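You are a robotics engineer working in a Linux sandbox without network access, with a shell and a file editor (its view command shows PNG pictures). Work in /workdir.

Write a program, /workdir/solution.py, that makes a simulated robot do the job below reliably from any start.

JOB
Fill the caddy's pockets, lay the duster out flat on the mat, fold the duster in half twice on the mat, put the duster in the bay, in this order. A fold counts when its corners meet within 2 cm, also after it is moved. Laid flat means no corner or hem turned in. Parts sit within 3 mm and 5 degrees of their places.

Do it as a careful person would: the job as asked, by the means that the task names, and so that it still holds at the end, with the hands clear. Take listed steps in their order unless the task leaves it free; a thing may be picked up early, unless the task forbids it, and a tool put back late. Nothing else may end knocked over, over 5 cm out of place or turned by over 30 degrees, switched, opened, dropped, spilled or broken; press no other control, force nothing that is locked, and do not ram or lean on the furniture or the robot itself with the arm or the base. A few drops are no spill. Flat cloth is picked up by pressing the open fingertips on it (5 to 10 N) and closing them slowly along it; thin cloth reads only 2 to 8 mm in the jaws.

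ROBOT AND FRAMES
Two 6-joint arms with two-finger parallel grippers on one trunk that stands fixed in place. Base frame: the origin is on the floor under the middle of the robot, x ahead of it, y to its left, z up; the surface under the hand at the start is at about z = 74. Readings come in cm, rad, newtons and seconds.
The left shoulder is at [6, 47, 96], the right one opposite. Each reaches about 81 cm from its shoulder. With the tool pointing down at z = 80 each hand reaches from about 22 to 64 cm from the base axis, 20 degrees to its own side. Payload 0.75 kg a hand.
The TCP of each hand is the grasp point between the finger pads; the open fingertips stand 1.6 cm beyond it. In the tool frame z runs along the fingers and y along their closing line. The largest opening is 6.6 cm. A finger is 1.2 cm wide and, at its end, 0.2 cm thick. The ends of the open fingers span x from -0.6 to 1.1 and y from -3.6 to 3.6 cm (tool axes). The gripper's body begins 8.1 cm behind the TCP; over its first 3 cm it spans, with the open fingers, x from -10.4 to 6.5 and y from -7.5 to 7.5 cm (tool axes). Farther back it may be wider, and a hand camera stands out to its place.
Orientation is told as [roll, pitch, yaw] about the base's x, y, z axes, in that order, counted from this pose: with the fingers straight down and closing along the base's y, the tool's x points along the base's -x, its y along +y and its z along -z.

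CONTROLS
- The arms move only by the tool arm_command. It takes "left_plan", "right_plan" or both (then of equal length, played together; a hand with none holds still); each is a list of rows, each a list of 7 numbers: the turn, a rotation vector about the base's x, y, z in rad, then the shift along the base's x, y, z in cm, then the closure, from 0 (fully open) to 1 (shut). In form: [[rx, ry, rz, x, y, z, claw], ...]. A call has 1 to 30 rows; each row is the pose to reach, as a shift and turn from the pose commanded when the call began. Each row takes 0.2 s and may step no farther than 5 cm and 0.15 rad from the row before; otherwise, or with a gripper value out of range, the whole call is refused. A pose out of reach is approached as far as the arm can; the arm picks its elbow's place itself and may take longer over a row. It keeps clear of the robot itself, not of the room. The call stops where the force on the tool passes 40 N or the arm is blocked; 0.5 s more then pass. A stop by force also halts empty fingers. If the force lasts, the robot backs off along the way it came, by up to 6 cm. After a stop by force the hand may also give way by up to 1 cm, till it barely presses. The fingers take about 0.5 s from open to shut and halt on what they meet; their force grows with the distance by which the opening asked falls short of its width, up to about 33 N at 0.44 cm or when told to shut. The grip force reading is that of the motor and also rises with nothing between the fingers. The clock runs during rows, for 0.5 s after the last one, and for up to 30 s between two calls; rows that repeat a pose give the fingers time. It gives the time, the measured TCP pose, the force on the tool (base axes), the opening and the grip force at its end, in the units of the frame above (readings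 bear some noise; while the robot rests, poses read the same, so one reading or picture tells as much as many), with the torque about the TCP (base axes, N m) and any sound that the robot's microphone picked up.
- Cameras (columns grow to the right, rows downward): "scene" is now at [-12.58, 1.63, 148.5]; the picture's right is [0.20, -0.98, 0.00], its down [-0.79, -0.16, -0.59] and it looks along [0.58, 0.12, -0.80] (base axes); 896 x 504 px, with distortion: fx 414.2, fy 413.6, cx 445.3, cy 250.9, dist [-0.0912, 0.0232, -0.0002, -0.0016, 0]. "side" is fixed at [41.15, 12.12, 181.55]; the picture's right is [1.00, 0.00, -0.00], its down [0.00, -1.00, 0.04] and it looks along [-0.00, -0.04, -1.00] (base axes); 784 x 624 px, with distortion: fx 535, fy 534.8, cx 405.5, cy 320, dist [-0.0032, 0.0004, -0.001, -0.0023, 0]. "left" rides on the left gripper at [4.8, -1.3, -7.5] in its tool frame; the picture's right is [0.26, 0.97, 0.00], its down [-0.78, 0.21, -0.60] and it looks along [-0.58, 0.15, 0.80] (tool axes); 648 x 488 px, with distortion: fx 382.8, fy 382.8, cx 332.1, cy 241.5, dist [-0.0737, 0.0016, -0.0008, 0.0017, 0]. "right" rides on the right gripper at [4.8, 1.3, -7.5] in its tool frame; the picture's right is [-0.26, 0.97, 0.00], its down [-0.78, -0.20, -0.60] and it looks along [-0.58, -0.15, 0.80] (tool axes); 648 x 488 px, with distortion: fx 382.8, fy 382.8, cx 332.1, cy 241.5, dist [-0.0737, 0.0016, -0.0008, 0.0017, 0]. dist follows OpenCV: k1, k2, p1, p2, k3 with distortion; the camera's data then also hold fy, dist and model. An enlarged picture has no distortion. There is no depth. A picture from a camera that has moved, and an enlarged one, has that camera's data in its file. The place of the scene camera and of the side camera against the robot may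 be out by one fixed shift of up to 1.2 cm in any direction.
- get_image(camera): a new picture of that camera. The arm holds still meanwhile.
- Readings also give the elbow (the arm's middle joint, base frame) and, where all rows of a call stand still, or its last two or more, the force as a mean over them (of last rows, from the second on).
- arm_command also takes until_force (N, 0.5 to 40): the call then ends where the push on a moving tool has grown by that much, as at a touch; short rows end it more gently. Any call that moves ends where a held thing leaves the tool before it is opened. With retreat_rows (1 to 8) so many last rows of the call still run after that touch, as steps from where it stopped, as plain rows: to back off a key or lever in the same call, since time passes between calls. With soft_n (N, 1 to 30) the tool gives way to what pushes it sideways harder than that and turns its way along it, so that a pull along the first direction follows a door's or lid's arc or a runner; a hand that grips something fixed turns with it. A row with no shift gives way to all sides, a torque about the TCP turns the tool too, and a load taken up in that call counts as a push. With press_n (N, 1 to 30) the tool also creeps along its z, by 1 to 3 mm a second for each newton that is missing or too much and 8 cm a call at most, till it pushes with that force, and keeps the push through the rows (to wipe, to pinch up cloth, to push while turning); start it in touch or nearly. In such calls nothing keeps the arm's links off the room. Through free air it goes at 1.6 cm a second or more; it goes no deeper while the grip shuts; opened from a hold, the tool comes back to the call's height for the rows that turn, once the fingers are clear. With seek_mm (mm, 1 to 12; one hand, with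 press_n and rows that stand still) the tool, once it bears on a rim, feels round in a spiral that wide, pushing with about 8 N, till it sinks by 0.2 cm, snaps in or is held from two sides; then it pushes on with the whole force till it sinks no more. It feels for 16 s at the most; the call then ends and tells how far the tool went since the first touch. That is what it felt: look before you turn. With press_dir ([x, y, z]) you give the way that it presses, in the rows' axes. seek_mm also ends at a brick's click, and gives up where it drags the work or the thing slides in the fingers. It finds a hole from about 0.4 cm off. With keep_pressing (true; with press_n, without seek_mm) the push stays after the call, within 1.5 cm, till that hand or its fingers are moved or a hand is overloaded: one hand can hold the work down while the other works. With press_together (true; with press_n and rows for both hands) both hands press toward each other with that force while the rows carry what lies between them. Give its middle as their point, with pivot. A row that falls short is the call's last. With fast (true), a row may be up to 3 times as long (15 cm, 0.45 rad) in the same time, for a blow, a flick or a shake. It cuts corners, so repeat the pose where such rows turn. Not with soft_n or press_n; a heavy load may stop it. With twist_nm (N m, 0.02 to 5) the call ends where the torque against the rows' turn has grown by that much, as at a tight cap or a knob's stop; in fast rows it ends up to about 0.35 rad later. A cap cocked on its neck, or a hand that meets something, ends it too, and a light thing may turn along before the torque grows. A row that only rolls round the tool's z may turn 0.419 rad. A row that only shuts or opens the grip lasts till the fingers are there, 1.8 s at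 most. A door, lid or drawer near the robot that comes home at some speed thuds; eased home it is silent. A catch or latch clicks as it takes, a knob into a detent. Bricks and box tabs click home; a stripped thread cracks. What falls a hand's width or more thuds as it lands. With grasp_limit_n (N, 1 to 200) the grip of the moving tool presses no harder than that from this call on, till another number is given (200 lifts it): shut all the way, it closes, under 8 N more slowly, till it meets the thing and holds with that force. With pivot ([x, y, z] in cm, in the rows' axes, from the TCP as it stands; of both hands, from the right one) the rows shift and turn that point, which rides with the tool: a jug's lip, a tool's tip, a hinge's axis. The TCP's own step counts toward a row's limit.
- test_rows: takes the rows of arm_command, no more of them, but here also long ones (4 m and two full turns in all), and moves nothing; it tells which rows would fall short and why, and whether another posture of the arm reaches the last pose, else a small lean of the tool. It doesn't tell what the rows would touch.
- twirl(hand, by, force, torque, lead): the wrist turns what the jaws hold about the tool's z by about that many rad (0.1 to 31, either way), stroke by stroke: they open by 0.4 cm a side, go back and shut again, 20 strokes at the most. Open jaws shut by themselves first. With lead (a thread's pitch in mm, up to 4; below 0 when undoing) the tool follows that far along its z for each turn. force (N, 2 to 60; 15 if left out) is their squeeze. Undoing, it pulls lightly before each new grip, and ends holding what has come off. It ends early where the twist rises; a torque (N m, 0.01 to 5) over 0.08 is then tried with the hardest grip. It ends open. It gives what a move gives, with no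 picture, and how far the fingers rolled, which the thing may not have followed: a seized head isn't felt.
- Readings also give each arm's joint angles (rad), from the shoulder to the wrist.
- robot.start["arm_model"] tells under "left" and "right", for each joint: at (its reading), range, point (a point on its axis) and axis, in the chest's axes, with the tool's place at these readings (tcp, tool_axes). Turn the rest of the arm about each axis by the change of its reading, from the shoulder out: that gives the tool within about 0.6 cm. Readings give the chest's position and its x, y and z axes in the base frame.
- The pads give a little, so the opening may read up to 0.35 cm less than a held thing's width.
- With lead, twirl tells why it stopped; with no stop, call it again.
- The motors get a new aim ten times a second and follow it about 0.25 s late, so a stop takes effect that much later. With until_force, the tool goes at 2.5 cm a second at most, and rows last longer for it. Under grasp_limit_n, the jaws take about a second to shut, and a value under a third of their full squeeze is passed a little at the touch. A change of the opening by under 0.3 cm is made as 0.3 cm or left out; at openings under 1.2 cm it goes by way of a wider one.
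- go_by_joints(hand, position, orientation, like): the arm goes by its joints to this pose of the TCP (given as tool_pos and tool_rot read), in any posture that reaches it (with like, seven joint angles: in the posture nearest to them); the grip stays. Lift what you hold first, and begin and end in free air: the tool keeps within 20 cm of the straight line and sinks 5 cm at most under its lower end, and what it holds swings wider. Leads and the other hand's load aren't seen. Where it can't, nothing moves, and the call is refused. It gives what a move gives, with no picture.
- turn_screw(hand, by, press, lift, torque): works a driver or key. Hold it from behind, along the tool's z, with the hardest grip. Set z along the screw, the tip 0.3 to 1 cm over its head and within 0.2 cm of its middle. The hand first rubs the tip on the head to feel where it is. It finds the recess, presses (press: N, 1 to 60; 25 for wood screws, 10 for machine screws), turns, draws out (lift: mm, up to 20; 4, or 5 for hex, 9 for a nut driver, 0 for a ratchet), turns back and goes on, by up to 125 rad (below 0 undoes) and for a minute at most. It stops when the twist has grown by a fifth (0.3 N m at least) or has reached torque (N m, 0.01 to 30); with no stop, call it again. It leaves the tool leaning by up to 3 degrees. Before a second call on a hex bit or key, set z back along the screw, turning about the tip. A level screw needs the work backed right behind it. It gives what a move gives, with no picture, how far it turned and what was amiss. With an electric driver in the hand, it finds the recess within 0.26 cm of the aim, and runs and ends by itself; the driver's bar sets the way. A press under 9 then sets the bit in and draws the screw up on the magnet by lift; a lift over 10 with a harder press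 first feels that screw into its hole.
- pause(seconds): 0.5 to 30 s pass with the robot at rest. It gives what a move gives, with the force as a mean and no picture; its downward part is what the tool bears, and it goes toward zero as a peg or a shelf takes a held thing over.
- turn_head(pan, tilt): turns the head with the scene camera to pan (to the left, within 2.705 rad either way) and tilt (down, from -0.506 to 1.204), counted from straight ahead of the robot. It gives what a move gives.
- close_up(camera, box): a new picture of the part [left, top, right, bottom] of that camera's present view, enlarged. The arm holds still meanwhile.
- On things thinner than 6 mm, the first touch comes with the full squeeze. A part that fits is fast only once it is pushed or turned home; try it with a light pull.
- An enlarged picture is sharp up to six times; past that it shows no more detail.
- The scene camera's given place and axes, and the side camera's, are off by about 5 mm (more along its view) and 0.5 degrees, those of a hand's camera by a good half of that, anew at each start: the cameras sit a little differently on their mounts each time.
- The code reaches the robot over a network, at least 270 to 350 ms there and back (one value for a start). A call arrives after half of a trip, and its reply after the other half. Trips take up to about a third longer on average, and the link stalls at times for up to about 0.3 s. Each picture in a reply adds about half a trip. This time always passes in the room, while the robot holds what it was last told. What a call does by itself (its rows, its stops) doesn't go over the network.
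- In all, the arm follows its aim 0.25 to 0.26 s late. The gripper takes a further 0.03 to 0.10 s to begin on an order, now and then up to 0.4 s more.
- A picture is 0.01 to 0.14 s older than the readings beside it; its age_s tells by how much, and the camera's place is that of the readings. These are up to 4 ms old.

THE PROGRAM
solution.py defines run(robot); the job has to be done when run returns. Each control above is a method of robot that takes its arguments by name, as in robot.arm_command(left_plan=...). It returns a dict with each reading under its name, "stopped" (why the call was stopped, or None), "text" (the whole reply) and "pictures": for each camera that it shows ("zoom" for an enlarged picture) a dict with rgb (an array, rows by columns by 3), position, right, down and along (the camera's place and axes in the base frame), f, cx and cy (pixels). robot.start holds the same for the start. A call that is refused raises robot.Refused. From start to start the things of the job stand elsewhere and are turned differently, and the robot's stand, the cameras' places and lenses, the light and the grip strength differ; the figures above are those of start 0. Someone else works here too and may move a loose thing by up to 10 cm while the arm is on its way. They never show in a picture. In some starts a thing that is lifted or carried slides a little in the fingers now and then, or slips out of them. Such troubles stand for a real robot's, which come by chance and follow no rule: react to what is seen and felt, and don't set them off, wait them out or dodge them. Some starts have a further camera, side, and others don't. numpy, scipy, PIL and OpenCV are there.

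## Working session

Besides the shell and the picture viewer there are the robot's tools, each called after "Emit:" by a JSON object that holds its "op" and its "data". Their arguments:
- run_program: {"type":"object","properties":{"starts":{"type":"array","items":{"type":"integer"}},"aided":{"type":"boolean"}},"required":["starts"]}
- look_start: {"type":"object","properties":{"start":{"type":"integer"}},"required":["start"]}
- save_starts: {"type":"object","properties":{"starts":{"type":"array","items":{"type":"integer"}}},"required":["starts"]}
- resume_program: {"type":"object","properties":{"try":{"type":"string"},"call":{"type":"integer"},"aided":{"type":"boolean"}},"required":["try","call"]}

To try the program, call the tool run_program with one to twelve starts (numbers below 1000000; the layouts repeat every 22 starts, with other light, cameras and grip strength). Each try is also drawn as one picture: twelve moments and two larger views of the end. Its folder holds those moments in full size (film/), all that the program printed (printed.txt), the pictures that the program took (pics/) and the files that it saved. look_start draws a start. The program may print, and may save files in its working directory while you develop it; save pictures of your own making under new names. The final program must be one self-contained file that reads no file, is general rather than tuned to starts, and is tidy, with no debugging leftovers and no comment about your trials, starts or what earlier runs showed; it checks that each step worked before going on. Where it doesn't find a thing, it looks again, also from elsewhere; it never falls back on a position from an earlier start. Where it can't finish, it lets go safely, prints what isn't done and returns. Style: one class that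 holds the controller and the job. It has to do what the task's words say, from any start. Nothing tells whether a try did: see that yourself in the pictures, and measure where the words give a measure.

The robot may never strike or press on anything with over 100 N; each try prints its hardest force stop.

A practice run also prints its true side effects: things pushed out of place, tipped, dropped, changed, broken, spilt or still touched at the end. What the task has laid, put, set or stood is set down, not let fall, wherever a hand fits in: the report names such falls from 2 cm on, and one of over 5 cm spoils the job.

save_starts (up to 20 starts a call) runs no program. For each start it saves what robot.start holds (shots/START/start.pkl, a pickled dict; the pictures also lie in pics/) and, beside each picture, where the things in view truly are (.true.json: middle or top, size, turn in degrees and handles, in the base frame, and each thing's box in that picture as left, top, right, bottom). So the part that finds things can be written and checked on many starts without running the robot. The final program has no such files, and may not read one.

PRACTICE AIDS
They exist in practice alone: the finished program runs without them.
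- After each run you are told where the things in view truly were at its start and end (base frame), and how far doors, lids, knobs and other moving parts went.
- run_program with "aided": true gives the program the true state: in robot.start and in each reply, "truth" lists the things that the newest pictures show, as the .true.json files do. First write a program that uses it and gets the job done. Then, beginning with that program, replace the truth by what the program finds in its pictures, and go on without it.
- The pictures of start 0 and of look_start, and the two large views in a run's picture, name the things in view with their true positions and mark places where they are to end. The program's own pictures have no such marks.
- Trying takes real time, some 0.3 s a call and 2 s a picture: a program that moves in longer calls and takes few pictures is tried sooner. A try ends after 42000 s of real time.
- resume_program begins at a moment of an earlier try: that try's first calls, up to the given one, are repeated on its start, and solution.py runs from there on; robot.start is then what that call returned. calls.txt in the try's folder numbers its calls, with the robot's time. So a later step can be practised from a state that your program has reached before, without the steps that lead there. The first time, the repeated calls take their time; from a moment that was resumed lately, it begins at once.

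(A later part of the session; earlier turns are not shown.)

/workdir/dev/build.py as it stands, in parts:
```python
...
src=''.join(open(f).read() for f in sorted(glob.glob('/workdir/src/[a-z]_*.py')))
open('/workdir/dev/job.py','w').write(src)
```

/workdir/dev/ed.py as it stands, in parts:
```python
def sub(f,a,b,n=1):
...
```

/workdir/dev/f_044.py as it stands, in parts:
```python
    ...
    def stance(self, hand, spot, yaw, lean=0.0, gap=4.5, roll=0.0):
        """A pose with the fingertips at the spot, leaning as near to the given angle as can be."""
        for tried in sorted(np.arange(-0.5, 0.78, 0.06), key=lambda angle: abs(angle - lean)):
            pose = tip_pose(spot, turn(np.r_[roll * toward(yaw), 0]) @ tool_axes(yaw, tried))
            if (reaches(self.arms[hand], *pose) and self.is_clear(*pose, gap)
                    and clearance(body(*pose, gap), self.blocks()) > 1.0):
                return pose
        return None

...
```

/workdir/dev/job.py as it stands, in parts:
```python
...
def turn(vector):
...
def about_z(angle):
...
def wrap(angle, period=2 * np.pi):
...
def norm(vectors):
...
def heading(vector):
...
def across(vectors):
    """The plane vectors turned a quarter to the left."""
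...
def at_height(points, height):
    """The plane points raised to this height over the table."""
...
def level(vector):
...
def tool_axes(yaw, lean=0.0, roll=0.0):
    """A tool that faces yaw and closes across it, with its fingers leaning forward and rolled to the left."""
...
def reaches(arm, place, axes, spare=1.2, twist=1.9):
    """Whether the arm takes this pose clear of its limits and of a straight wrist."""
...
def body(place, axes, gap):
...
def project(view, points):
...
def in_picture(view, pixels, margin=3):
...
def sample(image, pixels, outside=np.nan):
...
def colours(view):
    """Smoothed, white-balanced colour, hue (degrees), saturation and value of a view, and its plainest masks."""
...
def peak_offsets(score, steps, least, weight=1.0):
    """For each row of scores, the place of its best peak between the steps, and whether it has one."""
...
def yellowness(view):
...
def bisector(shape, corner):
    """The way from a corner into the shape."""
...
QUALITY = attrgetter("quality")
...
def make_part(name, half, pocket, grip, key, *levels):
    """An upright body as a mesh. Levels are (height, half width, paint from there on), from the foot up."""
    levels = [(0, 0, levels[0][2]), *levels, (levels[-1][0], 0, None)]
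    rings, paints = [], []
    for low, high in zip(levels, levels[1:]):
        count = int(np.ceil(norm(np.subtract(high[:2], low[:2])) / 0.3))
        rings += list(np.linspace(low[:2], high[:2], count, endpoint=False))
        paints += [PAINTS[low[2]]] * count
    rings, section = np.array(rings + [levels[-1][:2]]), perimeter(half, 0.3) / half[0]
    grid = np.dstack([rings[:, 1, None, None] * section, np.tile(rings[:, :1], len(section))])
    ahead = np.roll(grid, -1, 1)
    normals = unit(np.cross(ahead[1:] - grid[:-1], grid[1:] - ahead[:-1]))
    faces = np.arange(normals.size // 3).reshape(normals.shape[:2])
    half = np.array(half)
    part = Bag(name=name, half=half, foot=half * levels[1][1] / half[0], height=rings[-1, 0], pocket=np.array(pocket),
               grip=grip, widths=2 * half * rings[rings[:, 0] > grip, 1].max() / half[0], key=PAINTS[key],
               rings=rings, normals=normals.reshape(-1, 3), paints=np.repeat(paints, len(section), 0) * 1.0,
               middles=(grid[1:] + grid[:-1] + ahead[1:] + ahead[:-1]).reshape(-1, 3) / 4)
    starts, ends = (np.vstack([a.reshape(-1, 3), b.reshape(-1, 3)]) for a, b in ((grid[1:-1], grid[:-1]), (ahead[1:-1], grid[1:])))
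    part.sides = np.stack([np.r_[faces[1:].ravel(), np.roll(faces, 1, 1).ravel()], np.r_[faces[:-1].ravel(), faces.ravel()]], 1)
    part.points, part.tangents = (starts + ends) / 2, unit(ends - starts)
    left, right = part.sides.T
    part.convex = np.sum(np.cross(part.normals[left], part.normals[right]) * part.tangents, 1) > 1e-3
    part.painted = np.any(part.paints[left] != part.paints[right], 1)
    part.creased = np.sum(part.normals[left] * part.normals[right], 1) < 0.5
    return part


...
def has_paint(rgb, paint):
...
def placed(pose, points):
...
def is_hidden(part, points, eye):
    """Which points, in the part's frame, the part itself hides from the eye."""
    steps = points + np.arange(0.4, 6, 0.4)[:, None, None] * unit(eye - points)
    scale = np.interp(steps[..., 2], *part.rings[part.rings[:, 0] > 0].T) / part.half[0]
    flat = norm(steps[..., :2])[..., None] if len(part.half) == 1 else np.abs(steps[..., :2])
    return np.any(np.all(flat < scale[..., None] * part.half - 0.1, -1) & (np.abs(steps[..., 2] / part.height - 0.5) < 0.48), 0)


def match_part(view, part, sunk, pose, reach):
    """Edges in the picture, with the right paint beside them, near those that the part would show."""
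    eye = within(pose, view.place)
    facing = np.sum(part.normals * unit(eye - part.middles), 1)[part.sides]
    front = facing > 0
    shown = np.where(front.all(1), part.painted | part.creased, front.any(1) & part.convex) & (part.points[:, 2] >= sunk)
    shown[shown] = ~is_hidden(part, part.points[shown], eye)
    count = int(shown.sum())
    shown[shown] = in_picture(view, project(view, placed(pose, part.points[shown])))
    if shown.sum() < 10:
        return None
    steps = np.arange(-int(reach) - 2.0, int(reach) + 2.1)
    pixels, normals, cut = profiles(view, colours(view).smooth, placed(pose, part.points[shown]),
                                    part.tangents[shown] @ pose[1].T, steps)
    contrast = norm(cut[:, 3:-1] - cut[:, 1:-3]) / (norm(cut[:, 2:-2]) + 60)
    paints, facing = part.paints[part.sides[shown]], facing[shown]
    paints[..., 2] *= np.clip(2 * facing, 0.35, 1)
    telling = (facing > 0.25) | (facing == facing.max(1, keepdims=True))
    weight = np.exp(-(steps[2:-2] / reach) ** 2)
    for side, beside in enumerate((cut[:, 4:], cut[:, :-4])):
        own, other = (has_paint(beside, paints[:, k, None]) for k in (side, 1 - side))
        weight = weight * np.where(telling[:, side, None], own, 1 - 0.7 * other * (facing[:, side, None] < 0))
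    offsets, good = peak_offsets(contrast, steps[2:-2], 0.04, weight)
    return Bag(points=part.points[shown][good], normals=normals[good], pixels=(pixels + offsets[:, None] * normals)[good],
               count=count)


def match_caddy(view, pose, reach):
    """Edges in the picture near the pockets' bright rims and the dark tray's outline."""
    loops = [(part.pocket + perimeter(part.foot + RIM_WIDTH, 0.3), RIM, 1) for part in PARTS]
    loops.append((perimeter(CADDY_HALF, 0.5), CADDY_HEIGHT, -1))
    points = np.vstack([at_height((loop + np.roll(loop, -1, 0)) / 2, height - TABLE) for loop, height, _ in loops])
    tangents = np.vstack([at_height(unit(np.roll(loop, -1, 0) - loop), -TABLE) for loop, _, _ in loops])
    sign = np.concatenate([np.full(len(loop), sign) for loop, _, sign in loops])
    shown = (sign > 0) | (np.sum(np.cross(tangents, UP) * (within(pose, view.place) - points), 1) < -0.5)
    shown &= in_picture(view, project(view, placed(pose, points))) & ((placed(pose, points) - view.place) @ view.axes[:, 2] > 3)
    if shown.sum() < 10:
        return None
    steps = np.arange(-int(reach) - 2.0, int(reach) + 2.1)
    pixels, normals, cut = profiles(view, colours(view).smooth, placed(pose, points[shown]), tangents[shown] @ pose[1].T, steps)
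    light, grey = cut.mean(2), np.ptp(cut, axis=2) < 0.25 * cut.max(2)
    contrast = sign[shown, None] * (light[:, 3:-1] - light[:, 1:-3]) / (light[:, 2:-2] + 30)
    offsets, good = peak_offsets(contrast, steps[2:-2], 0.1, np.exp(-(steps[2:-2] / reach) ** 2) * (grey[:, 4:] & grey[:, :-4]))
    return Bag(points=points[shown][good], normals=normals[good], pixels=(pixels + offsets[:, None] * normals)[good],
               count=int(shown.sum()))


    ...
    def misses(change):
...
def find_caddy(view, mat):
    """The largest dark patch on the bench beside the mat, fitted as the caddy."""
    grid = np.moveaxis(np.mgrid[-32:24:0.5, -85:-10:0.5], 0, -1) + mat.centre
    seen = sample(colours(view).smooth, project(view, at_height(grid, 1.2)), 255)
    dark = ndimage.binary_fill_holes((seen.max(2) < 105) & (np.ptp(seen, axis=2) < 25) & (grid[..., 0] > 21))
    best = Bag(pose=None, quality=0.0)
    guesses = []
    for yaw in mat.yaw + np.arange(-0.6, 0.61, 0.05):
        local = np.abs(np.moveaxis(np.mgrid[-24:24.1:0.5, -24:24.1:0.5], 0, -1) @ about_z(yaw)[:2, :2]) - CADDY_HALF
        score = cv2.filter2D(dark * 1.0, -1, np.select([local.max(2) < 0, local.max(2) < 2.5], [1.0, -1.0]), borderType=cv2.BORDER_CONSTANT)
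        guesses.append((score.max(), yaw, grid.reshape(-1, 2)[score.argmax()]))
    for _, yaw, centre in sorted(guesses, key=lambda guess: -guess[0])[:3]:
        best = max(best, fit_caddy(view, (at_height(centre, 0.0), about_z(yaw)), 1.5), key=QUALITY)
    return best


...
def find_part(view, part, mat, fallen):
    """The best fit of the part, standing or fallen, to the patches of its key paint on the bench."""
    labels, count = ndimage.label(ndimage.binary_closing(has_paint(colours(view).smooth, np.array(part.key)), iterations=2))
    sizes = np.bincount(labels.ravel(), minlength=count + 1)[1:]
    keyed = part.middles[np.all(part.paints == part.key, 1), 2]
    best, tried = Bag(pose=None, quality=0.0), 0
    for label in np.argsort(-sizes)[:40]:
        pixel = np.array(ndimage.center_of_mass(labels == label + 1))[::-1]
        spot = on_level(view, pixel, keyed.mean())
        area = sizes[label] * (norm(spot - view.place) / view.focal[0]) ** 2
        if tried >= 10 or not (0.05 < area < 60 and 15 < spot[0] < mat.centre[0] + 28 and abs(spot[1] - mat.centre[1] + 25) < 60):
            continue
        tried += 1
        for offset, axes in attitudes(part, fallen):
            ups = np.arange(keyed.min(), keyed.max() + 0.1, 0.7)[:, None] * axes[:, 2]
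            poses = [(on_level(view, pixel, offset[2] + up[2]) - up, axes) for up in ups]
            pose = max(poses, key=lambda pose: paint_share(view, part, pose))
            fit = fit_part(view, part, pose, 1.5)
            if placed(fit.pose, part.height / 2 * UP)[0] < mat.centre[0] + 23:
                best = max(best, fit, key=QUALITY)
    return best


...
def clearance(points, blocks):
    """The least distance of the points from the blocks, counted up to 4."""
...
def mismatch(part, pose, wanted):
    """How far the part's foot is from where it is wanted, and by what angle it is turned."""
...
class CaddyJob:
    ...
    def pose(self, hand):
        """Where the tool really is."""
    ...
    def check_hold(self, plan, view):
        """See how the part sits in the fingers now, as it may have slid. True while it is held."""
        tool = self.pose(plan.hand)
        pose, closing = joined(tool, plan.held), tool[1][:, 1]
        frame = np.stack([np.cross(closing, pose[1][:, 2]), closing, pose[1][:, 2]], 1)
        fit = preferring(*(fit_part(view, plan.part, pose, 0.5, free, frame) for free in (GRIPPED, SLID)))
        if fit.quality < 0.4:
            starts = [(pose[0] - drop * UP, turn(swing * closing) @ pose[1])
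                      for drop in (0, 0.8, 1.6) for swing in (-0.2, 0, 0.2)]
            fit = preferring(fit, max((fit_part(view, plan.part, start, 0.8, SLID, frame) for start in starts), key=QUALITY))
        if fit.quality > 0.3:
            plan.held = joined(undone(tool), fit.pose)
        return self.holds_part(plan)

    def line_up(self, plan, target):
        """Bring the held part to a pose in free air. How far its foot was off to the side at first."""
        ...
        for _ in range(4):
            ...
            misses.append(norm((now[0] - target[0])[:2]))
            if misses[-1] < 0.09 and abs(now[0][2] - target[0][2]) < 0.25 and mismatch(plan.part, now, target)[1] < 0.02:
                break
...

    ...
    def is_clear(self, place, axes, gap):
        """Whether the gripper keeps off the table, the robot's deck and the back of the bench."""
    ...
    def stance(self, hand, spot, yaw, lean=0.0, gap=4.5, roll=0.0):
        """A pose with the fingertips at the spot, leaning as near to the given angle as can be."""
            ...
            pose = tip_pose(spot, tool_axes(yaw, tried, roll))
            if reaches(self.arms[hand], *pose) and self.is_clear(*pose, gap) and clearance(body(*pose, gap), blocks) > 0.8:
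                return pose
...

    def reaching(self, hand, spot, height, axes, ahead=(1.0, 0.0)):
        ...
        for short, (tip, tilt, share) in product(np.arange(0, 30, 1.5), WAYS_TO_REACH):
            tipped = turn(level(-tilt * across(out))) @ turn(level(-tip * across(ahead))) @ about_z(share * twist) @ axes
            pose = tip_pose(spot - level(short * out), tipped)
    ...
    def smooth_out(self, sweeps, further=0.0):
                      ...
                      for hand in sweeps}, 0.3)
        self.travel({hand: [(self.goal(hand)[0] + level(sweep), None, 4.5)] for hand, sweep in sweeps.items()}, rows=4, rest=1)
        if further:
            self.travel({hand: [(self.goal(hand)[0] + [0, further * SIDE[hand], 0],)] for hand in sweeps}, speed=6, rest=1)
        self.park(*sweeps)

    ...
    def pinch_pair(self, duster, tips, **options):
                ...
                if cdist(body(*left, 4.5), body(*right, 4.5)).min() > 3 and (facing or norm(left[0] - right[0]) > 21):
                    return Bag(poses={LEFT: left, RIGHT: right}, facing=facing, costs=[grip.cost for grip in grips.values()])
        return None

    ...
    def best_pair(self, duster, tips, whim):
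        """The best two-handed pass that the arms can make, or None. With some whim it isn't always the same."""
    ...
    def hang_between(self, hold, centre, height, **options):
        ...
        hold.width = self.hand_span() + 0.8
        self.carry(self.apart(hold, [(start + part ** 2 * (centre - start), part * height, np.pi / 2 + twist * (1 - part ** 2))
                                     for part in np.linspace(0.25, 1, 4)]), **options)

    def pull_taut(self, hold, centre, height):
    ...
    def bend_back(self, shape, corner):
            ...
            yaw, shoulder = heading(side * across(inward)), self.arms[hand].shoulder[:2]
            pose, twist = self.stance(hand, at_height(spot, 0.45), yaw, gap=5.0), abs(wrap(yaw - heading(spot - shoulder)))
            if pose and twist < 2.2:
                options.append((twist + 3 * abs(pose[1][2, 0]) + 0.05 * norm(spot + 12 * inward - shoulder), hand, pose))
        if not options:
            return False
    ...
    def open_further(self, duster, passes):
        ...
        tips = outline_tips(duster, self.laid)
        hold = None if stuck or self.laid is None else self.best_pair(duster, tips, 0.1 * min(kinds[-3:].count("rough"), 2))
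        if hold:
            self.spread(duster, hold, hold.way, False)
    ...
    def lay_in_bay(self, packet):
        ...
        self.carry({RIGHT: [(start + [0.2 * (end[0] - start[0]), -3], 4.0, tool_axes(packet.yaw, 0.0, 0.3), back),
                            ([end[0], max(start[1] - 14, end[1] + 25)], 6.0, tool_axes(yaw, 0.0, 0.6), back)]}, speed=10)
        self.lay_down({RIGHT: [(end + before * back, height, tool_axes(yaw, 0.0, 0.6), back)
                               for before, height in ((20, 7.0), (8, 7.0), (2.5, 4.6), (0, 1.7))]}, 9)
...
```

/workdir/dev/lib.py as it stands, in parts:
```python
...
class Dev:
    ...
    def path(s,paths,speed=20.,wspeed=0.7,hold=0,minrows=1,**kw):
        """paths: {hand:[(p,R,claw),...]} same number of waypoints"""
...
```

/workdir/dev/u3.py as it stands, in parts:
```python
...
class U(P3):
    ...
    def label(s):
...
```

```bash
cd /workdir && cat src/b_cloth.py src/d_ctrl.py
```

```text
# ---------------------------------------------------------------- the duster

CLOTH = 29.3
TIME_LIMIT = 36000.0
CORNER_GAP = 2.3
WIDE_GAP = 6.5
FOUR_PLIES = 0.28
LOWER_EXTRA = 0.3
# The hands' ways down for the two folds: distance before the crease's place, height, and tilt of the tool.
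# The hanging hems have to meet the mat at a shallow angle, or they turn under.
FIRST_LAY = ((25, 15.5, 0.5), (22, 12.5, 0.7), (14, 11, 0.85), (8.5, 9, 0.85), (3, 5.5, 0.85), (1.5, 3.5, 0.7),
             (1, 1, 0.3))
SECOND_LAY = ((29, 16.5, 0.6), (28, 14.8, 0.6), (20, 12.6, 0.8), (11.5, 9.8, 1.05), (3.2, 5.5, 1.25), (1.5, 3.2, 1.1),
              (0.6, 1.3, 0.85))
OUTLINE_STEP = 0.25
WAYS_TO_REACH = sorted(product(0.075 * np.arange(-3, 11), np.arange(0, 1.1, 0.06), (0, 0.1, 0.25)),
                       key=lambda way: np.dot(np.abs(way), [0.45, 1, 3]))
CORNER_WEIGHTS = [4.0, 0.8, -0.9, -3.0, -2.0, 1.9, -3.2]


def pressing(force):
    """The options of a move that bears down on the cloth with this force."""
    return {"press_n": force, "press_dir": [0, 0, -1]}


def yellowness(view):
    red, green, blue = np.moveaxis(colours(view).smooth, -1, 0)
    return (np.minimum(red, green) - blue - 1.5 * np.maximum(0.68 * red - green, 0)) / (red + green + blue + 25)


def find_duster(view, region, height=0.2):
    """The largest yellow patch within these corners, as an even, counter-clockwise outline at this height."""
    score = yellowness(view)
    inside = np.zeros(score.shape, np.uint8)
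    rim = np.linspace(region, np.roll(region, -1, 0), 12, axis=1).reshape(-1, 2)
    cv2.fillPoly(inside, [project(view, at_height(rim, 1.0)).astype(np.int32)], 1)
    labels, count = ndimage.label((score > 0.095) & (inside > 0))
    if not count:
        return None
    patch = labels == np.bincount(labels[labels > 0]).argmax()
    mask = ndimage.binary_dilation(patch, iterations=4) & (score > 0.45 * np.median(score[patch]))
    pixels = max(cv2.findContours(mask.astype(np.uint8), cv2.RETR_EXTERNAL, cv2.CHAIN_APPROX_NONE)[0], key=len)[:, 0]
    spots = ndimage.gaussian_filter1d(on_level(view, pixels, height)[:, :2], 1.5, axis=0, mode="wrap")
    area = cv2.contourArea(spots.astype(np.float32), True)
    if abs(area) < 60:
        return None
    spots = np.vstack([spots, spots[:1]])[::int(np.sign(area))]
    run = np.r_[0, np.cumsum(norm(np.diff(spots, axis=0)))]
    outline = np.stack([np.interp(np.arange(0, run[-1], OUTLINE_STEP), run, row) for row in spots.T], -1)
    moments = cv2.moments(outline.astype(np.float32))
    return Bag(outline=outline, area=abs(area), view=view, whole=bool(in_picture(view, pixels).all()),
               shape=fit_shape(outline), centre=np.array([moments["m10"], moments["m01"]]) / moments["m00"])


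def depth_in(outline, points):
    """How far plane points lie inside an outline; below zero outside."""
    flat = np.reshape(points, (-1, 2))
    distances = cdist(flat, outline)
    nearest = distances.argmin(1)
    inward = across(np.roll(outline, -2, 0) - np.roll(outline, 2, 0))[nearest]
    return (distances.min(1) * np.sign(np.sum((flat - outline[nearest]) * inward, -1))).reshape(np.shape(points)[:-1])


def bends(outline, reach):
    """How far the outline turns left at each point, between chords of this length."""
    steps = int(round(reach / OUTLINE_STEP))
    before, after = outline - np.roll(outline, steps, 0), np.roll(outline, -steps, 0) - outline
    return np.arctan2(np.sum(across(before) * after, -1), np.sum(before * after, -1))


def bulge(outline, first, last):
    """How far the outline strays from its chord between two of its points."""
    run = np.roll(outline, -first, 0)[:(last - first) % len(outline) + 1]
    return float(np.abs((run - run[0]) @ across(unit(run[-1] - run[0]))).max())


def cloth_near(duster, spot, radius, step):
    """Pixels of the cloth round a spot, clear of its outline."""
    offsets = np.mgrid[-radius:radius:step, -radius:radius:step].reshape(2, -1).T
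    points = spot + offsets[norm(offsets) < radius]
    depth = depth_in(duster.outline, points)
    return project(duster.view, at_height(points[depth >= min(0.35, depth.max())], 0.2))


def lightness(view):
    smooth = colours(view).smooth
    return cv2.GaussianBlur(np.log(smooth[..., 0] + smooth[..., 1] + 10), (0, 0), 0.6)


def outline_tips(duster, laid):
    """The points of the outline, each with the odds that it is one of the duster's own corners.

    A corner is crisp and evenly lit, and lies far from where the duster was last held. The end of
    a fold is blunt, has a grey sheen, or has an inner edge running into it.
    """
    outline, light = duster.outline, lightness(duster.view)
    slope, yellow = np.hypot(*np.gradient(light)), yellowness(duster.view)
    whole = cloth_near(duster, duster.centre, 20, 0.7)
    plain_slope, plain_yellow = (np.median(sample(image, whole, 0)) for image in (slope, yellow))
    trailing = np.zeros(len(outline)) if laid is None else cdist(outline, np.linspace(*laid, 30)).min(1)
    fine, middle = bends(outline, 0.5), bends(outline, 2.0)
    sharp = bends(outline, 0.75) + middle
    tips = []
    for index in np.nonzero((sharp == ndimage.maximum_filter1d(sharp, 19, mode="wrap")) & (middle > 0.5))[0]:
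        close, wide = (cloth_near(duster, outline[index], radius, 0.2) for radius in (2.0, 4.0))
        rough = np.ptp(np.percentile(sample(light, wide, 0), [3, 97]))
        signs = [min(fine[index], 1.3), min(middle[index], 1.6),
                 np.log(np.percentile(sample(slope, close, 0), 97) / plain_slope + 0.01),
                 1 - np.percentile(sample(yellow, close, 0), 5) / plain_yellow, rough,
                 trailing[index] / max(trailing.max(), 1), 1]
        tips.append(Bag(index=int(index), spot=outline[index], rough=rough, signs=signs,
                        odds=float(1 / (1 + np.exp(-np.dot(CORNER_WEIGHTS, signs))))))
    return tips


def pair_merit(duster, a, b):
    """What a pass from two tips is worth: most when they are the ends of one hem."""
    length = norm(a.spot - b.spot)
    strays = min(bulge(duster.outline, a.index, b.index), bulge(duster.outline, b.index, a.index))
    hem = np.exp(-(strays / 2.0) ** 2) * min(length / 27, 1) ** 2 * (length < CLOTH + 2)
    both, neither = a.odds * b.odds, (1 - a.odds) * (1 - b.odds)
    return (both * (0.85 + 0.15 * hem if length < CLOTH + 2 else 0.55)
            + (1 - both - neither) * (0.3 + 0.4 * hem) + neither * 0.15)


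def fit_rectangle(outline):
    """The rectangle that follows most of an outline."""
    centre, size, angle = cv2.minAreaRect(outline.astype(np.float32))
    yaw = wrap(np.radians(angle), np.pi / 2)
    size = size if abs(wrap(np.radians(angle), np.pi)) <= np.pi / 4 else size[::-1]
    a = least_squares(lambda a: (np.abs((outline - a[:2]) @ about_z(a[4])[:2, :2]) - a[2:4]).max(1),
                      np.r_[centre, np.array(size) / 2, yaw], loss="soft_l1", f_scale=0.15).x
    return Bag(centre=a[:2], size=2 * a[2:4], yaw=a[4])


def fit_side(outline, start, end):
    """The line, as a point and a direction, that the outline follows midway between these two points."""
    along = (outline - start) @ unit(end - start) / norm(end - start)
    aside = (outline - start) @ across(unit(end - start))
    near = (np.abs(along - 0.5) < 0.34) & (np.abs(aside) < 4)
    if near.sum() >= 8:
        line = least_squares(lambda a: a[0] + a[1] * along[near] - aside[near], [0, 0], loss="soft_l1", f_scale=0.15).x
        start, end = np.array([start, end]) + np.cumsum(line)[:, None] * across(unit(end - start))
    return start, unit(end - start)


def fit_shape(outline):
    """The four straight sides of an outline. Corners run far left, near left, near right, far right."""
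    shape = fit_rectangle(outline)
    shape.outline = outline
    box = square(shape.centre, shape.size / 2, shape.yaw)
    lines = [fit_side(outline, *ends) for ends in zip(box, np.roll(box, -1, 0))]
    shape.corners = np.array([a + u * np.linalg.lstsq(np.stack([u, -v], 1), b - a, rcond=None)[0][0]
                              for (a, u), (b, v) in zip(lines[-1:] + lines[:-1], lines)])
    sides = np.roll(shape.corners, -1, 0) - shape.corners
    shape.sides, shape.blunt = norm(sides), cdist(shape.corners, outline).min(1)
    shape.skew = float(np.abs(np.sum(unit(sides) * unit(np.roll(sides, 1, 0)), 1)).max())
    shape.stray = float(np.abs(np.min([(outline - a) @ across(u) for a, u in lines], 0)).max())
    return shape


def has_shape(shape, depth, width, within):
    """Whether a shape is a whole rectangle of about this size along x and along y."""
    errors = np.r_[shape.sides - [depth, width, depth, width], shape.blunt, shape.stray, 7 * shape.skew]
    return bool(np.abs(errors).max() < within)


def is_flat(shape):
    return has_shape(shape, CLOTH, CLOTH, 1.15)


def is_strip(shape):
    """Whether a shape is that of the duster with its halves square on one another, the crease toward the robot."""
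    depths, lengths = shape.sides[::2], shape.sides[1::2]
    return bool(np.abs(depths - 14.45).max() < 1.05 and np.ptp(depths) < 1.2 and np.abs(lengths - 29.6).max() < 0.8
                and shape.blunt.max() < 1.2 and shape.stray < 1.3 and shape.skew < 0.09)


def is_packet(shape):
    """Whether a shape is roughly that of the duster folded twice."""
    return shape is not None and has_shape(shape, CLOTH / 2 + 0.5, CLOTH / 2 + 0.5, 4.0)


def top_corner(view, packet, height):
    """The corner of the packet's top layer, or None. That layer's face is the smooth patch within the nearest hems."""
    step, disc = 0.05, cv2.getStructuringElement(cv2.MORPH_ELLIPSE, (13, 13))
    offsets = np.moveaxis(np.mgrid[-9:4:step, -9:4:step], 0, -1)
    points = packet.corners[0] + offsets @ about_z(packet.yaw)[:2, :2].T
    pixels = project(view, at_height(points, height))
    light = sample(np.log(view.rgb[..., :2].sum(-1) + 10.0), pixels, 0.0)
    smooth = (sample(yellowness(view), pixels, 0.0) > 0.095) & (ndimage.gaussian_gradient_magnitude(light, 1.6) < 0.35 * step)
    patches = ndimage.label(cv2.erode(smooth.astype(np.uint8), disc))[0]
    inner = patches[(offsets.max(-1) < -4) & (patches > 0)]
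    if not len(inner):
        return None
    face = cv2.dilate((patches == np.bincount(inner).argmax()).astype(np.uint8), disc) > 0
    return points[face][offsets[face].sum(1).argmax()] + 0.2


def corner_gap(view, packet, floor):
    """How far apart those corners of a packet lie that show: its top layer's, and all that stick out below it."""
    duster = find_duster(view, square(packet.centre, 13, packet.yaw), floor + 0.7)
    top = duster and top_corner(view, packet, floor + 0.7)
    if top is None:
        return np.inf
    outline, bend = duster.outline, bends(duster.outline, 0.5)
    tips = outline[(bend == ndimage.maximum_filter1d(bend, 5, mode="wrap")) & (bend > 0.55)]
    farthest = outline[(outline @ toward(packet.yaw + np.radians([25, 45, 65]))).argmax(0)]
    corners = np.vstack([top, farthest, tips[norm(tips - packet.corners[0]) < 6.5]])
    return float(cdist(corners, corners).max())


def middle_line(shape):
    """For each hand, its end of the shape's middle line and the heading from there along it."""
    ends = {LEFT: shape.corners[:2].mean(0), RIGHT: shape.corners[2:].mean(0)}
    line = heading(ends[LEFT] - ends[RIGHT])
    return ends, {LEFT: line - np.pi, RIGHT: line}


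def bisector(shape, corner):
    """The way from a corner into the shape."""
    return unit(unit(np.roll(shape.corners, -corner, 0)[[1, -1]] - shape.corners[corner]).sum(0))


def standing_corner(duster, shape):
    """Which corner of an otherwise open duster stands up, as its shaded face shows, or None."""
    if np.abs(shape.sides - CLOTH).max() > 1.6 or np.sort(shape.blunt)[1] > 1.15:
        return None
    light = lightness(duster.view)
    plain = np.median(sample(light, cloth_near(duster, duster.centre, 20, 0.7), 0))
    for corner in np.argsort(-shape.blunt):
        near = cloth_near(duster, shape.corners[corner] + (shape.blunt[corner] + 0.8) * bisector(shape, corner), 2.6, 0.15)
        if 1.15 <= shape.blunt[corner] < 3.2 and np.percentile(sample(light, near, 0), 2) < plain - 0.08:
            return int(corner)
    return None


# ---------------------------------------------------------------- the job

class CaddyJob:
    """The controller of the two arms and the cameras, and the job that they do."""

    def __init__(self, robot):
        self.robot = robot
        self.state = robot.start
        chest = np.array(self.state["chest position"], float)
        self.arms = {hand: arm_shape(self.state["arm_model"][hand], chest, SIDE[hand]) for hand in SIDE}
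        self.aim = {hand: self.reading(hand) for hand in SIDE}
        self.gap = {hand: self.state[hand + "_opening"] for hand in SIDE}
        self.posture = {hand: [float(angle) for angle in self.state[hand + "_joint angles"]] for hand in SIDE}
        self.frame = {name: view_of(picture) for name, picture in self.state["pictures"].items()}
        self.scene_fix = (np.eye(3), np.zeros(3))
        self.shots = {hand: [] for hand in SIDE}
        self.mat = None
        self.caddy = None
        self.found = {}
        self.doubted = set()
        self.handled = Counter()
        self.failures = Counter()
        self.laid = None
        self.missed = []
        self.dice = np.random.default_rng(0)
        self.began = time.time()

    # ------------------------------------------------------------ moving

    def call(self, control, **arguments):
        try:
            reply = getattr(self.robot, control)(**arguments)
        except self.robot.Refused as refusal:
            return {"stopped": "refused", "text": str(refusal)}
        if "left_tool_pos" in reply:
            self.state = reply
        return reply

    def reading(self, hand):
        return (np.array(self.state[hand + "_tool_pos"], float),
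                Rotation.from_euler("xyz", self.state[hand + "_tool_rot"]).as_matrix() @ DOWNWARD)

    def pose(self, hand):
        """Where the tool really is."""
        return true_pose(self.arms[hand], *self.reading(hand))

    def goal(self, hand):
        """Where the tool is told to be; it trails this by friction and load."""
        return true_pose(self.arms[hand], *self.aim[hand])

    def opening(self, hand):
        return self.state[hand + "_opening"]

    def travel(self, paths, speed=18.0, rows=1, rest=0, **options):
        """Lead hands through waypoints (place, axes, gap); None keeps a value. True unless stopped."""
        route = [{hand: (*self.goal(hand), self.gap[hand]) for hand in paths}]
        for points in zip(*paths.values()):
            ends = {hand: [old if new is None else new for old, new in zip(route[-1][hand], (*point, None, None, None))]
                    for hand, point in zip(paths, points)}
            route += rows_between(self.arms, route[-1], ends, speed * ROW_TIME, 0.13, rows)
        plan, last = [], {hand: (*self.aim[hand], self.gap[hand]) for hand in paths}
        for row in route[1:]:
            ends = {hand: (*motor_pose(self.arms[hand], place, axes), gap) for hand, (place, axes, gap) in row.items()}
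            plan += rows_between(self.arms, last, ends, 4.9, 0.146, 1)
            last = ends
        plan += plan[-1:] * rest
        return all(self.play(plan[first:first + 30], options) for first in range(0, len(plan), 30))

    def play(self, rows, options):
        plans = {hand + "_plan": [] for hand in rows[0]}
        for row in rows:
            for hand, (place, axes, gap) in row.items():
                change = np.r_[turn_of(axes @ self.aim[hand][1].T), place - self.aim[hand][0]]
                plans[hand + "_plan"].append([*change.tolist(), float(np.clip(1 - gap / FULL_GAP, 0, 1))])
        reply = self.call("arm_command", **plans, **options)
        stopped = reply["stopped"] or "out of reach" in reply["text"]
        if stopped:
            self.call("pause", seconds=0.5)
        for hand, (place, axes, gap) in rows[-1].items():
            self.aim[hand] = self.reading(hand) if stopped else (place, axes)
            self.gap[hand] = gap
        return not stopped

    def move(self, hand, place=None, axes=None, gap=None, **options):
        return self.travel({hand: [(place, axes, gap)]}, **options)

    def shift(self, hand, offset, **options):
        return self.move(hand, self.goal(hand)[0] + offset, **options)

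    def making_up(self, hand, pose):
        """The command for a pose, with what the tool now lacks of its command added."""
        now, goal = self.pose(hand), self.goal(hand)
        return goal[0] + pose[0] - now[0], pose[1] @ now[1].T @ goal[1]

    def steer(self, hand, pose, **options):
        return self.move(hand, *self.making_up(hand, pose), rest=1, **options)

    def home(self, hand):
        return self.arms[hand].shoulder + [24.0, 6.0 * SIDE[hand], 6.0]

    def way_home(self, hand):
        place, axes = self.goal(hand)
        return [(np.r_[place[:2], max(place[2], TABLE + 15)], axes), (), (self.home(hand), tool_axes(0.0), FULL_GAP)]

    def park(self, *hands):
        """Take hands up and out of the scene camera's view of the table; by its joints, an arm that is stuck."""
        self.travel({hand: self.way_home(hand) for hand in hands}, speed=22, rest=1)
        for hand in hands:
            if norm(self.pose(hand)[0] - self.home(hand)) > 8:
                self.travel({hand: self.way_home(hand)}, speed=22, rest=1)
            if norm(self.pose(hand)[0] - self.home(hand)) > 8:
                self.call("go_by_joints", hand=hand, position=self.home(hand).tolist(), orientation=[0, 0, 0],
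                          like=self.posture[hand])
            if norm(self.reading(hand)[0] - self.aim[hand][0]) > 1.2:
                self.call("pause", seconds=0.5)
                self.aim[hand] = self.reading(hand)

    # ------------------------------------------------------------ looking

    def grab(self, camera, box=None):
        if box is None:
            self.frame[camera] = view_of(self.call("get_image", camera=camera)["pictures"][camera])
            return self.frame[camera]
        return view_of(self.call("close_up", camera=camera, box=box)["pictures"]["zoom"])

    def levelled(self, view):
        rotation, shift = self.scene_fix
        return posed(view, view.place + shift, rotation @ view.axes)

    def scene(self, points=None):
        """A picture of the scene camera: all of its view, or enlarged round these points."""
        if points is None:
            return self.levelled(self.grab("scene"))
        whole = self.levelled(self.frame["scene"])
        pixels = project(whole, points).reshape(-1, 2)
        size = np.array(whole.rgb.shape[1::-1])
        low = np.clip(pixels.min(0), 0, size - 40)
        high = np.clip(pixels.max(0), low + 39, size)
        return self.levelled(self.grab("scene", [int(value) for value in np.r_[low, high]]))

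    def shoot(self, hand):
        return Bag(view=self.grab(hand), reading=self.reading(hand))

    def glance(self, hand):
        return hand_view(self.arms[hand], self.shoot(hand))

    # ------------------------------------------------------------ calibrating

    def find_table(self):
        """Face the mat and level the scene camera on it."""
        for pan, tilt in ((-0.1, 0.9), (0.4, 0.8), (-0.6, 0.8), (0.0, 0.6)):
            self.call("turn_head", pan=pan, tilt=tilt)
            self.call("pause", seconds=0.5)
            self.mat = find_mat(self.scene())
            if self.mat is None:
                continue
            view = self.scene(at_height(square(self.mat.centre, 22), 0.0))
            found = align_to_mat(view, self.mat, at_height(self.mat.centre, 0.0), True)
            if found:
                self.scene_fix = (found[0].axes @ view.axes.T, found[0].place - view.place)
                return True
        return False

    def mat_viewpoints(self, hand, count):
        """Poses, as unlike one another as can be, from which the hand's camera sees the mat."""
        arm, rng, poses = self.arms[hand], np.random.default_rng(0), []
        for _ in range(4000):
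            place = at_height(self.mat.centre + rng.uniform([-22, -40], [12, 40]), rng.uniform(17, 27))
            axes = tool_axes(heading(place - arm.shoulder) + rng.uniform(-1.3, 1.3), rng.uniform(-0.3, 0.7))
            sight = axes @ [-0.45, 0, 0.89]
            spot = place[:2] - sight[:2] * (place[2] - TABLE + 3) / sight[2]
            if (np.abs(spot - self.mat.centre).max() < 14 and place[0] > 27 and place[1] * SIDE[hand] > -14
                    and reaches(arm, place, axes, 1.5)):
                poses.append((place, axes))
        angles = np.array([inverse(arm, *pose) for pose in poses]) * [2, 1, 1, 1, 1, 0.6]
        chosen = [int(norm(angles - np.median(angles, 0)).argmin())]
        while len(chosen) < count:
            chosen.append(int(norm(angles[:, None] - angles[chosen]).min(1).argmax()))
        order = chosen[:1]
        while len(order) < count:
            order.append(min(set(chosen) - set(order), key=lambda k: norm(angles[k] - angles[order[-1]])))
        return [poses[k] for k in order]

    def refit_arm(self, hand):
        """Find the joint offsets, base shift and camera mount that explain all pictures of the mat."""
        arm, shots = self.arms[hand], self.shots[hand]
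        doubt = np.repeat([0.04, 0.04, 0.9, 0.3, 0.006], 3)

        def residuals(errors):
            parts = [errors / doubt]
            for shot in shots:
                view = hand_view(arm, shot, errors)
                parts += [turn_of(view.axes @ shot.true.axes.T) / 0.0015, (view.place - shot.true.place) / 0.06]
            return np.concatenate(parts)

        fit = least_squares(residuals, arm.errors, loss="soft_l1", f_scale=2.0, x_scale=doubt)
        arm.errors = fit.x
        return float(np.median(np.abs(fit.fun[15:])))

    def calibrate(self, hand):
        arm = self.arms[hand]
        for place, axes in self.mat_viewpoints(hand, 8):
            self.move(hand, place, axes, FULL_GAP, speed=22, rest=3)
            shot = self.shoot(hand)
            found = align_to_mat(hand_view(arm, shot), self.mat, self.pose(hand)[0], len(self.shots[hand]) < 3)
            if found:
                shot.true = found[0]
                self.shots[hand].append(shot)
                spread = self.refit_arm(hand)
        return len(self.shots[hand]) >= 5 and spread < 1.5
```

```bash
cd /workdir && python3 dev/build.py && cp dev/job.py /tmp/before_wrap.py && cat > /tmp/wrap.py <<'EOF'
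import sys; sys.path.insert(0,'/workdir/dev')
from ed import *
sub(B,'''    smooth = (sample(yellowness(view), pixels, 0.0) > 0.095) & (ndimage.gaussian_gradient_magnitude(light, 1.6) < 0.35 * step)
''','''    smooth = ((sample(yellowness(view), pixels, 0.0) > 0.095)
              & (ndimage.gaussian_gradient_magnitude(light, 1.6) < 0.35 * step))
''')
sub(B,'''(shape.blunt[corner] + 0.8) * bisector(shape, corner), 2.6, 0.15)''','''(shape.blunt[corner] + 0.8) * bisector(shape, corner),
                          2.6, 0.15)''')
sub(C,'''    starts, ends = (np.vstack([a.reshape(-1, 3), b.reshape(-1, 3)]) for a, b in''','''    starts, ends = (np.vstack([a.reshape(-1, 3), b.reshape(-1, 3)])
                    for a, b in''')
sub(C,'''np.roll(faces, 1, 1).ravel()], np.r_[faces[:-1]''','''np.roll(faces, 1, 1).ravel()],
                           np.r_[faces[:-1]''')
sub(C,'''    return np.any(np.all(flat < scale[..., None] * part.half - 0.1, -1) & (''','''    return np.any(np.all(flat < scale[..., None] * part.half - 0.1, -1)
                  & (''')
sub(C,'''    shown = np.where(front.all(1), part.painted | part.creased, front.any(1) & part.convex) & (part.points[:, 2] >= sunk)''',
'''    shown = (np.where(front.all(1), part.painted | part.creased, front.any(1) & part.convex)
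             & (part.points[:, 2] >= sunk))''')
sub(C,'''    return Bag(points=part.points[shown][good], normals=normals[good], pixels=''','''    return Bag(points=part.points[shown][good], normals=normals[good],
               pixels=''')
sub(C,'''    shown &= in_picture(view, project(view, placed(pose, points))) & ((placed(pose, points) - view.place) @ view.axes[:, 2] > 3)''',
'''    shown &= (in_picture(view, project(view, placed(pose, points)))
              & ((placed(pose, points) - view.place) @ view.axes[:, 2] > 3))''')
sub(C,'''placed(pose, points[shown]), tangents[shown] @''','''placed(pose, points[shown]),
                                    tangents[shown] @''')
sub(C,'''peak_offsets(contrast, steps[2:-2], 0.1, np.exp(''','''peak_offsets(contrast, steps[2:-2], 0.1,
                                 np.exp(''')
sub(C,'''[1.0, -1.0]), borderType''','''[1.0, -1.0]),
                             borderType''')
sub(C,'''    labels, count = ndimage.label(ndimage.binary_closing(has_paint(colours(view).smooth, np.array(part.key)), iterations=2))''',
'''    labels, count = ndimage.label(ndimage.binary_closing(has_paint(colours(view).smooth, np.array(part.key)),
                                                         iterations=2))''')
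sub(C,'''15 < spot[0] < mat.centre[0] + 28 and abs(''','''15 < spot[0] < mat.centre[0] + 28
                               and abs(''')
sub(E,'''for start in starts), key=QUALITY))
''','''for start in starts),
                                      key=QUALITY))
''') if open(E).read().count('''for start in starts), key=QUALITY))\n''')==1 else print('E228 multi')
sub(E,'''            if misses[-1] < 0.09 and abs(now[0][2] - target[0][2]) < 0.25 and mismatch(plan.part, now, target)[1] < 0.02:''',
'''            if (misses[-1] < 0.09 and abs(now[0][2] - target[0][2]) < 0.25
                    and mismatch(plan.part, now, target)[1] < 0.02):''')
sub(F,'''            if reaches(self.arms[hand], *pose) and self.is_clear(*pose, gap) and clearance(body(*pose, gap), blocks) > 0.8:''',
'''            if (reaches(self.arms[hand], *pose) and self.is_clear(*pose, gap)
                    and clearance(body(*pose, gap), blocks) > 0.8):''')
sub(F,'''            tipped = turn(level(-tilt * across(out))) @ turn(level(-tip * across(ahead))) @ about_z(share * twist) @ axes''',
'''            tipped = (turn(level(-tilt * across(out))) @ turn(level(-tip * across(ahead)))
                      @ about_z(share * twist) @ axes)''')
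sub(F,'''for hand, sweep in sweeps.items()}, rows=4, rest=1)''','''for hand, sweep in sweeps.items()},
                    rows=4, rest=1)''')
sub(F,'''0],)] for hand in sweeps}, speed=6, rest=1)''','''0],)] for hand in sweeps},
                        speed=6, rest=1)''')
sub(F,'''facing=facing, costs=[''','''facing=facing,
                               costs=[''')
sub(F,'''(centre - start), part * height, np.pi / 2 + twist * (1 - part ** 2))
''','''(centre - start), part * height,
                                      np.pi / 2 + twist * (1 - part ** 2))
''')
sub(F,'''            pose, twist = self.stance(hand, at_height(spot, 0.45), yaw, gap=5.0), abs(wrap(yaw - heading(spot - shoulder)))
''','''            pose = self.stance(hand, at_height(spot, 0.45), yaw, gap=5.0)
            twist = abs(wrap(yaw - heading(spot - shoulder)))
''')
sub(F,'''                options.append((twist + 3 * abs(pose[1][2, 0]) + 0.05 * norm(spot + 12 * inward - shoulder), hand, pose))
''','''                cost = twist + 3 * abs(pose[1][2, 0]) + 0.05 * norm(spot + 12 * inward - shoulder)
                options.append((cost, hand, pose))
''')
sub(F,'''        hold = None if stuck or self.laid is None else self.best_pair(duster, tips, 0.1 * min(kinds[-3:].count("rough"), 2))
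''','''        whim = 0.1 * min(kinds[-3:].count("rough"), 2)
        hold = None if stuck or self.laid is None else self.best_pair(duster, tips, whim)
''')
sub(F,'''tool_axes(yaw, 0.0, 0.6), back)]}, speed=10)''','''tool_axes(yaw, 0.0, 0.6), back)]},
                   speed=10)''')
EOF
python3 /tmp/wrap.py; sed -n 1,12p src/c_parts.py; sed -n 62,80p src/c_parts.py; awk 'length>120{print FILENAME":"FNR": "$0}' src/*.py
```

```text
# ---------------------------------------------------------------- the caddy and its parts

# Hue and its tolerance, then the ranges of saturation and of value.
PAINTS = {"red": (0, 10, 0.45, 1, 40, 255), "orange": (21, 10, 0.5, 1, 50, 255), "yellow": (46, 10, 0.5, 1, 50, 255),
          "green": (128, 13, 0.3, 1, 25, 255), "blue": (215, 16, 0.3, 1, 40, 255), "purple": (270, 22, 0.25, 1, 15, 255),
          "ring": (220, 20, 0.14, 1, 40, 255), "white": (0, 180, 0, 0.22, 85, 255), "steel": (0, 180, 0, 0.35, 8, 255), "black": (0, 180, 0, 1, 0, 70)}
CADDY_HALF, CADDY_WALL, CADDY_HEIGHT = np.array([16.77, 10.63]), 0.3, 2.4
DIVIDER, FLOOR, RIM, RIM_WIDTH = -2.9, 0.4, 2.0, 0.38
BAY_MIDDLE, BAY_HALF = 6.8, np.array([9.4, 10.2])
# The turns and shifts that a fit may make.
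PARTS = [
    make_part("screw pot", [2.15], [-12.85, -7.4], 2.1, "red",
              (0, 2.05, "white"), (2.9, 2.05, "red"), (2.9, 2.15, "red"), (4.08, 2.15, "red")),
    make_part("push switch", [1.25], [-12.85, -2.4], 2.2, "ring",
              (0, 1.04, "steel"), (3.0, 1.04, "steel"), (3.0, 1.25, "steel"), (3.36, 1.25, "steel"),
              (3.36, 0.85, "ring"), (3.5, 0.85, "ring"), (3.5, 0.64, "steel"), (3.6, 0.64, "steel")),
    make_box("lock relay", [1.15, 1.45], 3.8, [-12.85, 2.1], 2.0, "orange"),
    make_box("fuse case", [1.6, 2.3], 3.6, [-12.85, 7.4], 2.0, "green"),
    make_part("torch", [1.35], [-6.3, -6.8], 4.6, "purple", (0, 1.35, "purple"), (2.1, 1.35, "purple"),
              (2.7, 1.1, "purple"), (7.3, 1.1, "purple"), (7.45, 0.6, "black"), (7.6, 0.58, "black")),
    make_box("line tester", [1.3, 2.1], 6.8, [-6.3, 0.0], 4.2, "yellow"),
    make_part("lens cleaner", [1.6], [-6.3, 6.8], 4.4, "blue", (0, 1.6, "blue"), (2.3, 1.6, "white"), (5.2, 1.6, "blue"),
              (6.55, 1.6, "blue"), (7.4, 0.9, "white"), (9.6, 0.9, "white"))]


def has_paint(rgb, paint):
    flat = np.nan_to_num(rgb, nan=-1).astype(np.float32).reshape(-1, 1, 3)
    hue, sat, val = np.moveaxis(cv2.cvtColor(flat, cv2.COLOR_RGB2HSV).reshape(rgb.shape), -1, 0)
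    middle, spread, least_sat, most_sat, least_val, most_val = np.moveaxis(paint, -1, 0)
src/c_parts.py:7:           "green": (128, 13, 0.3, 1, 25, 255), "blue": (215, 16, 0.3, 1, 40, 255), "purple": (270, 22, 0.25, 1, 15, 255),
src/c_parts.py:8:           "ring": (220, 20, 0.14, 1, 40, 255), "white": (0, 180, 0, 0.22, 85, 255), "steel": (0, 180, 0, 0.35, 8, 255), "black": (0, 180, 0, 1, 0, 70)}
src/c_parts.py:73:     make_part("lens cleaner", [1.6], [-6.3, 6.8], 4.4, "blue", (0, 1.6, "blue"), (2.3, 1.6, "white"), (5.2, 1.6, "blue"),
```

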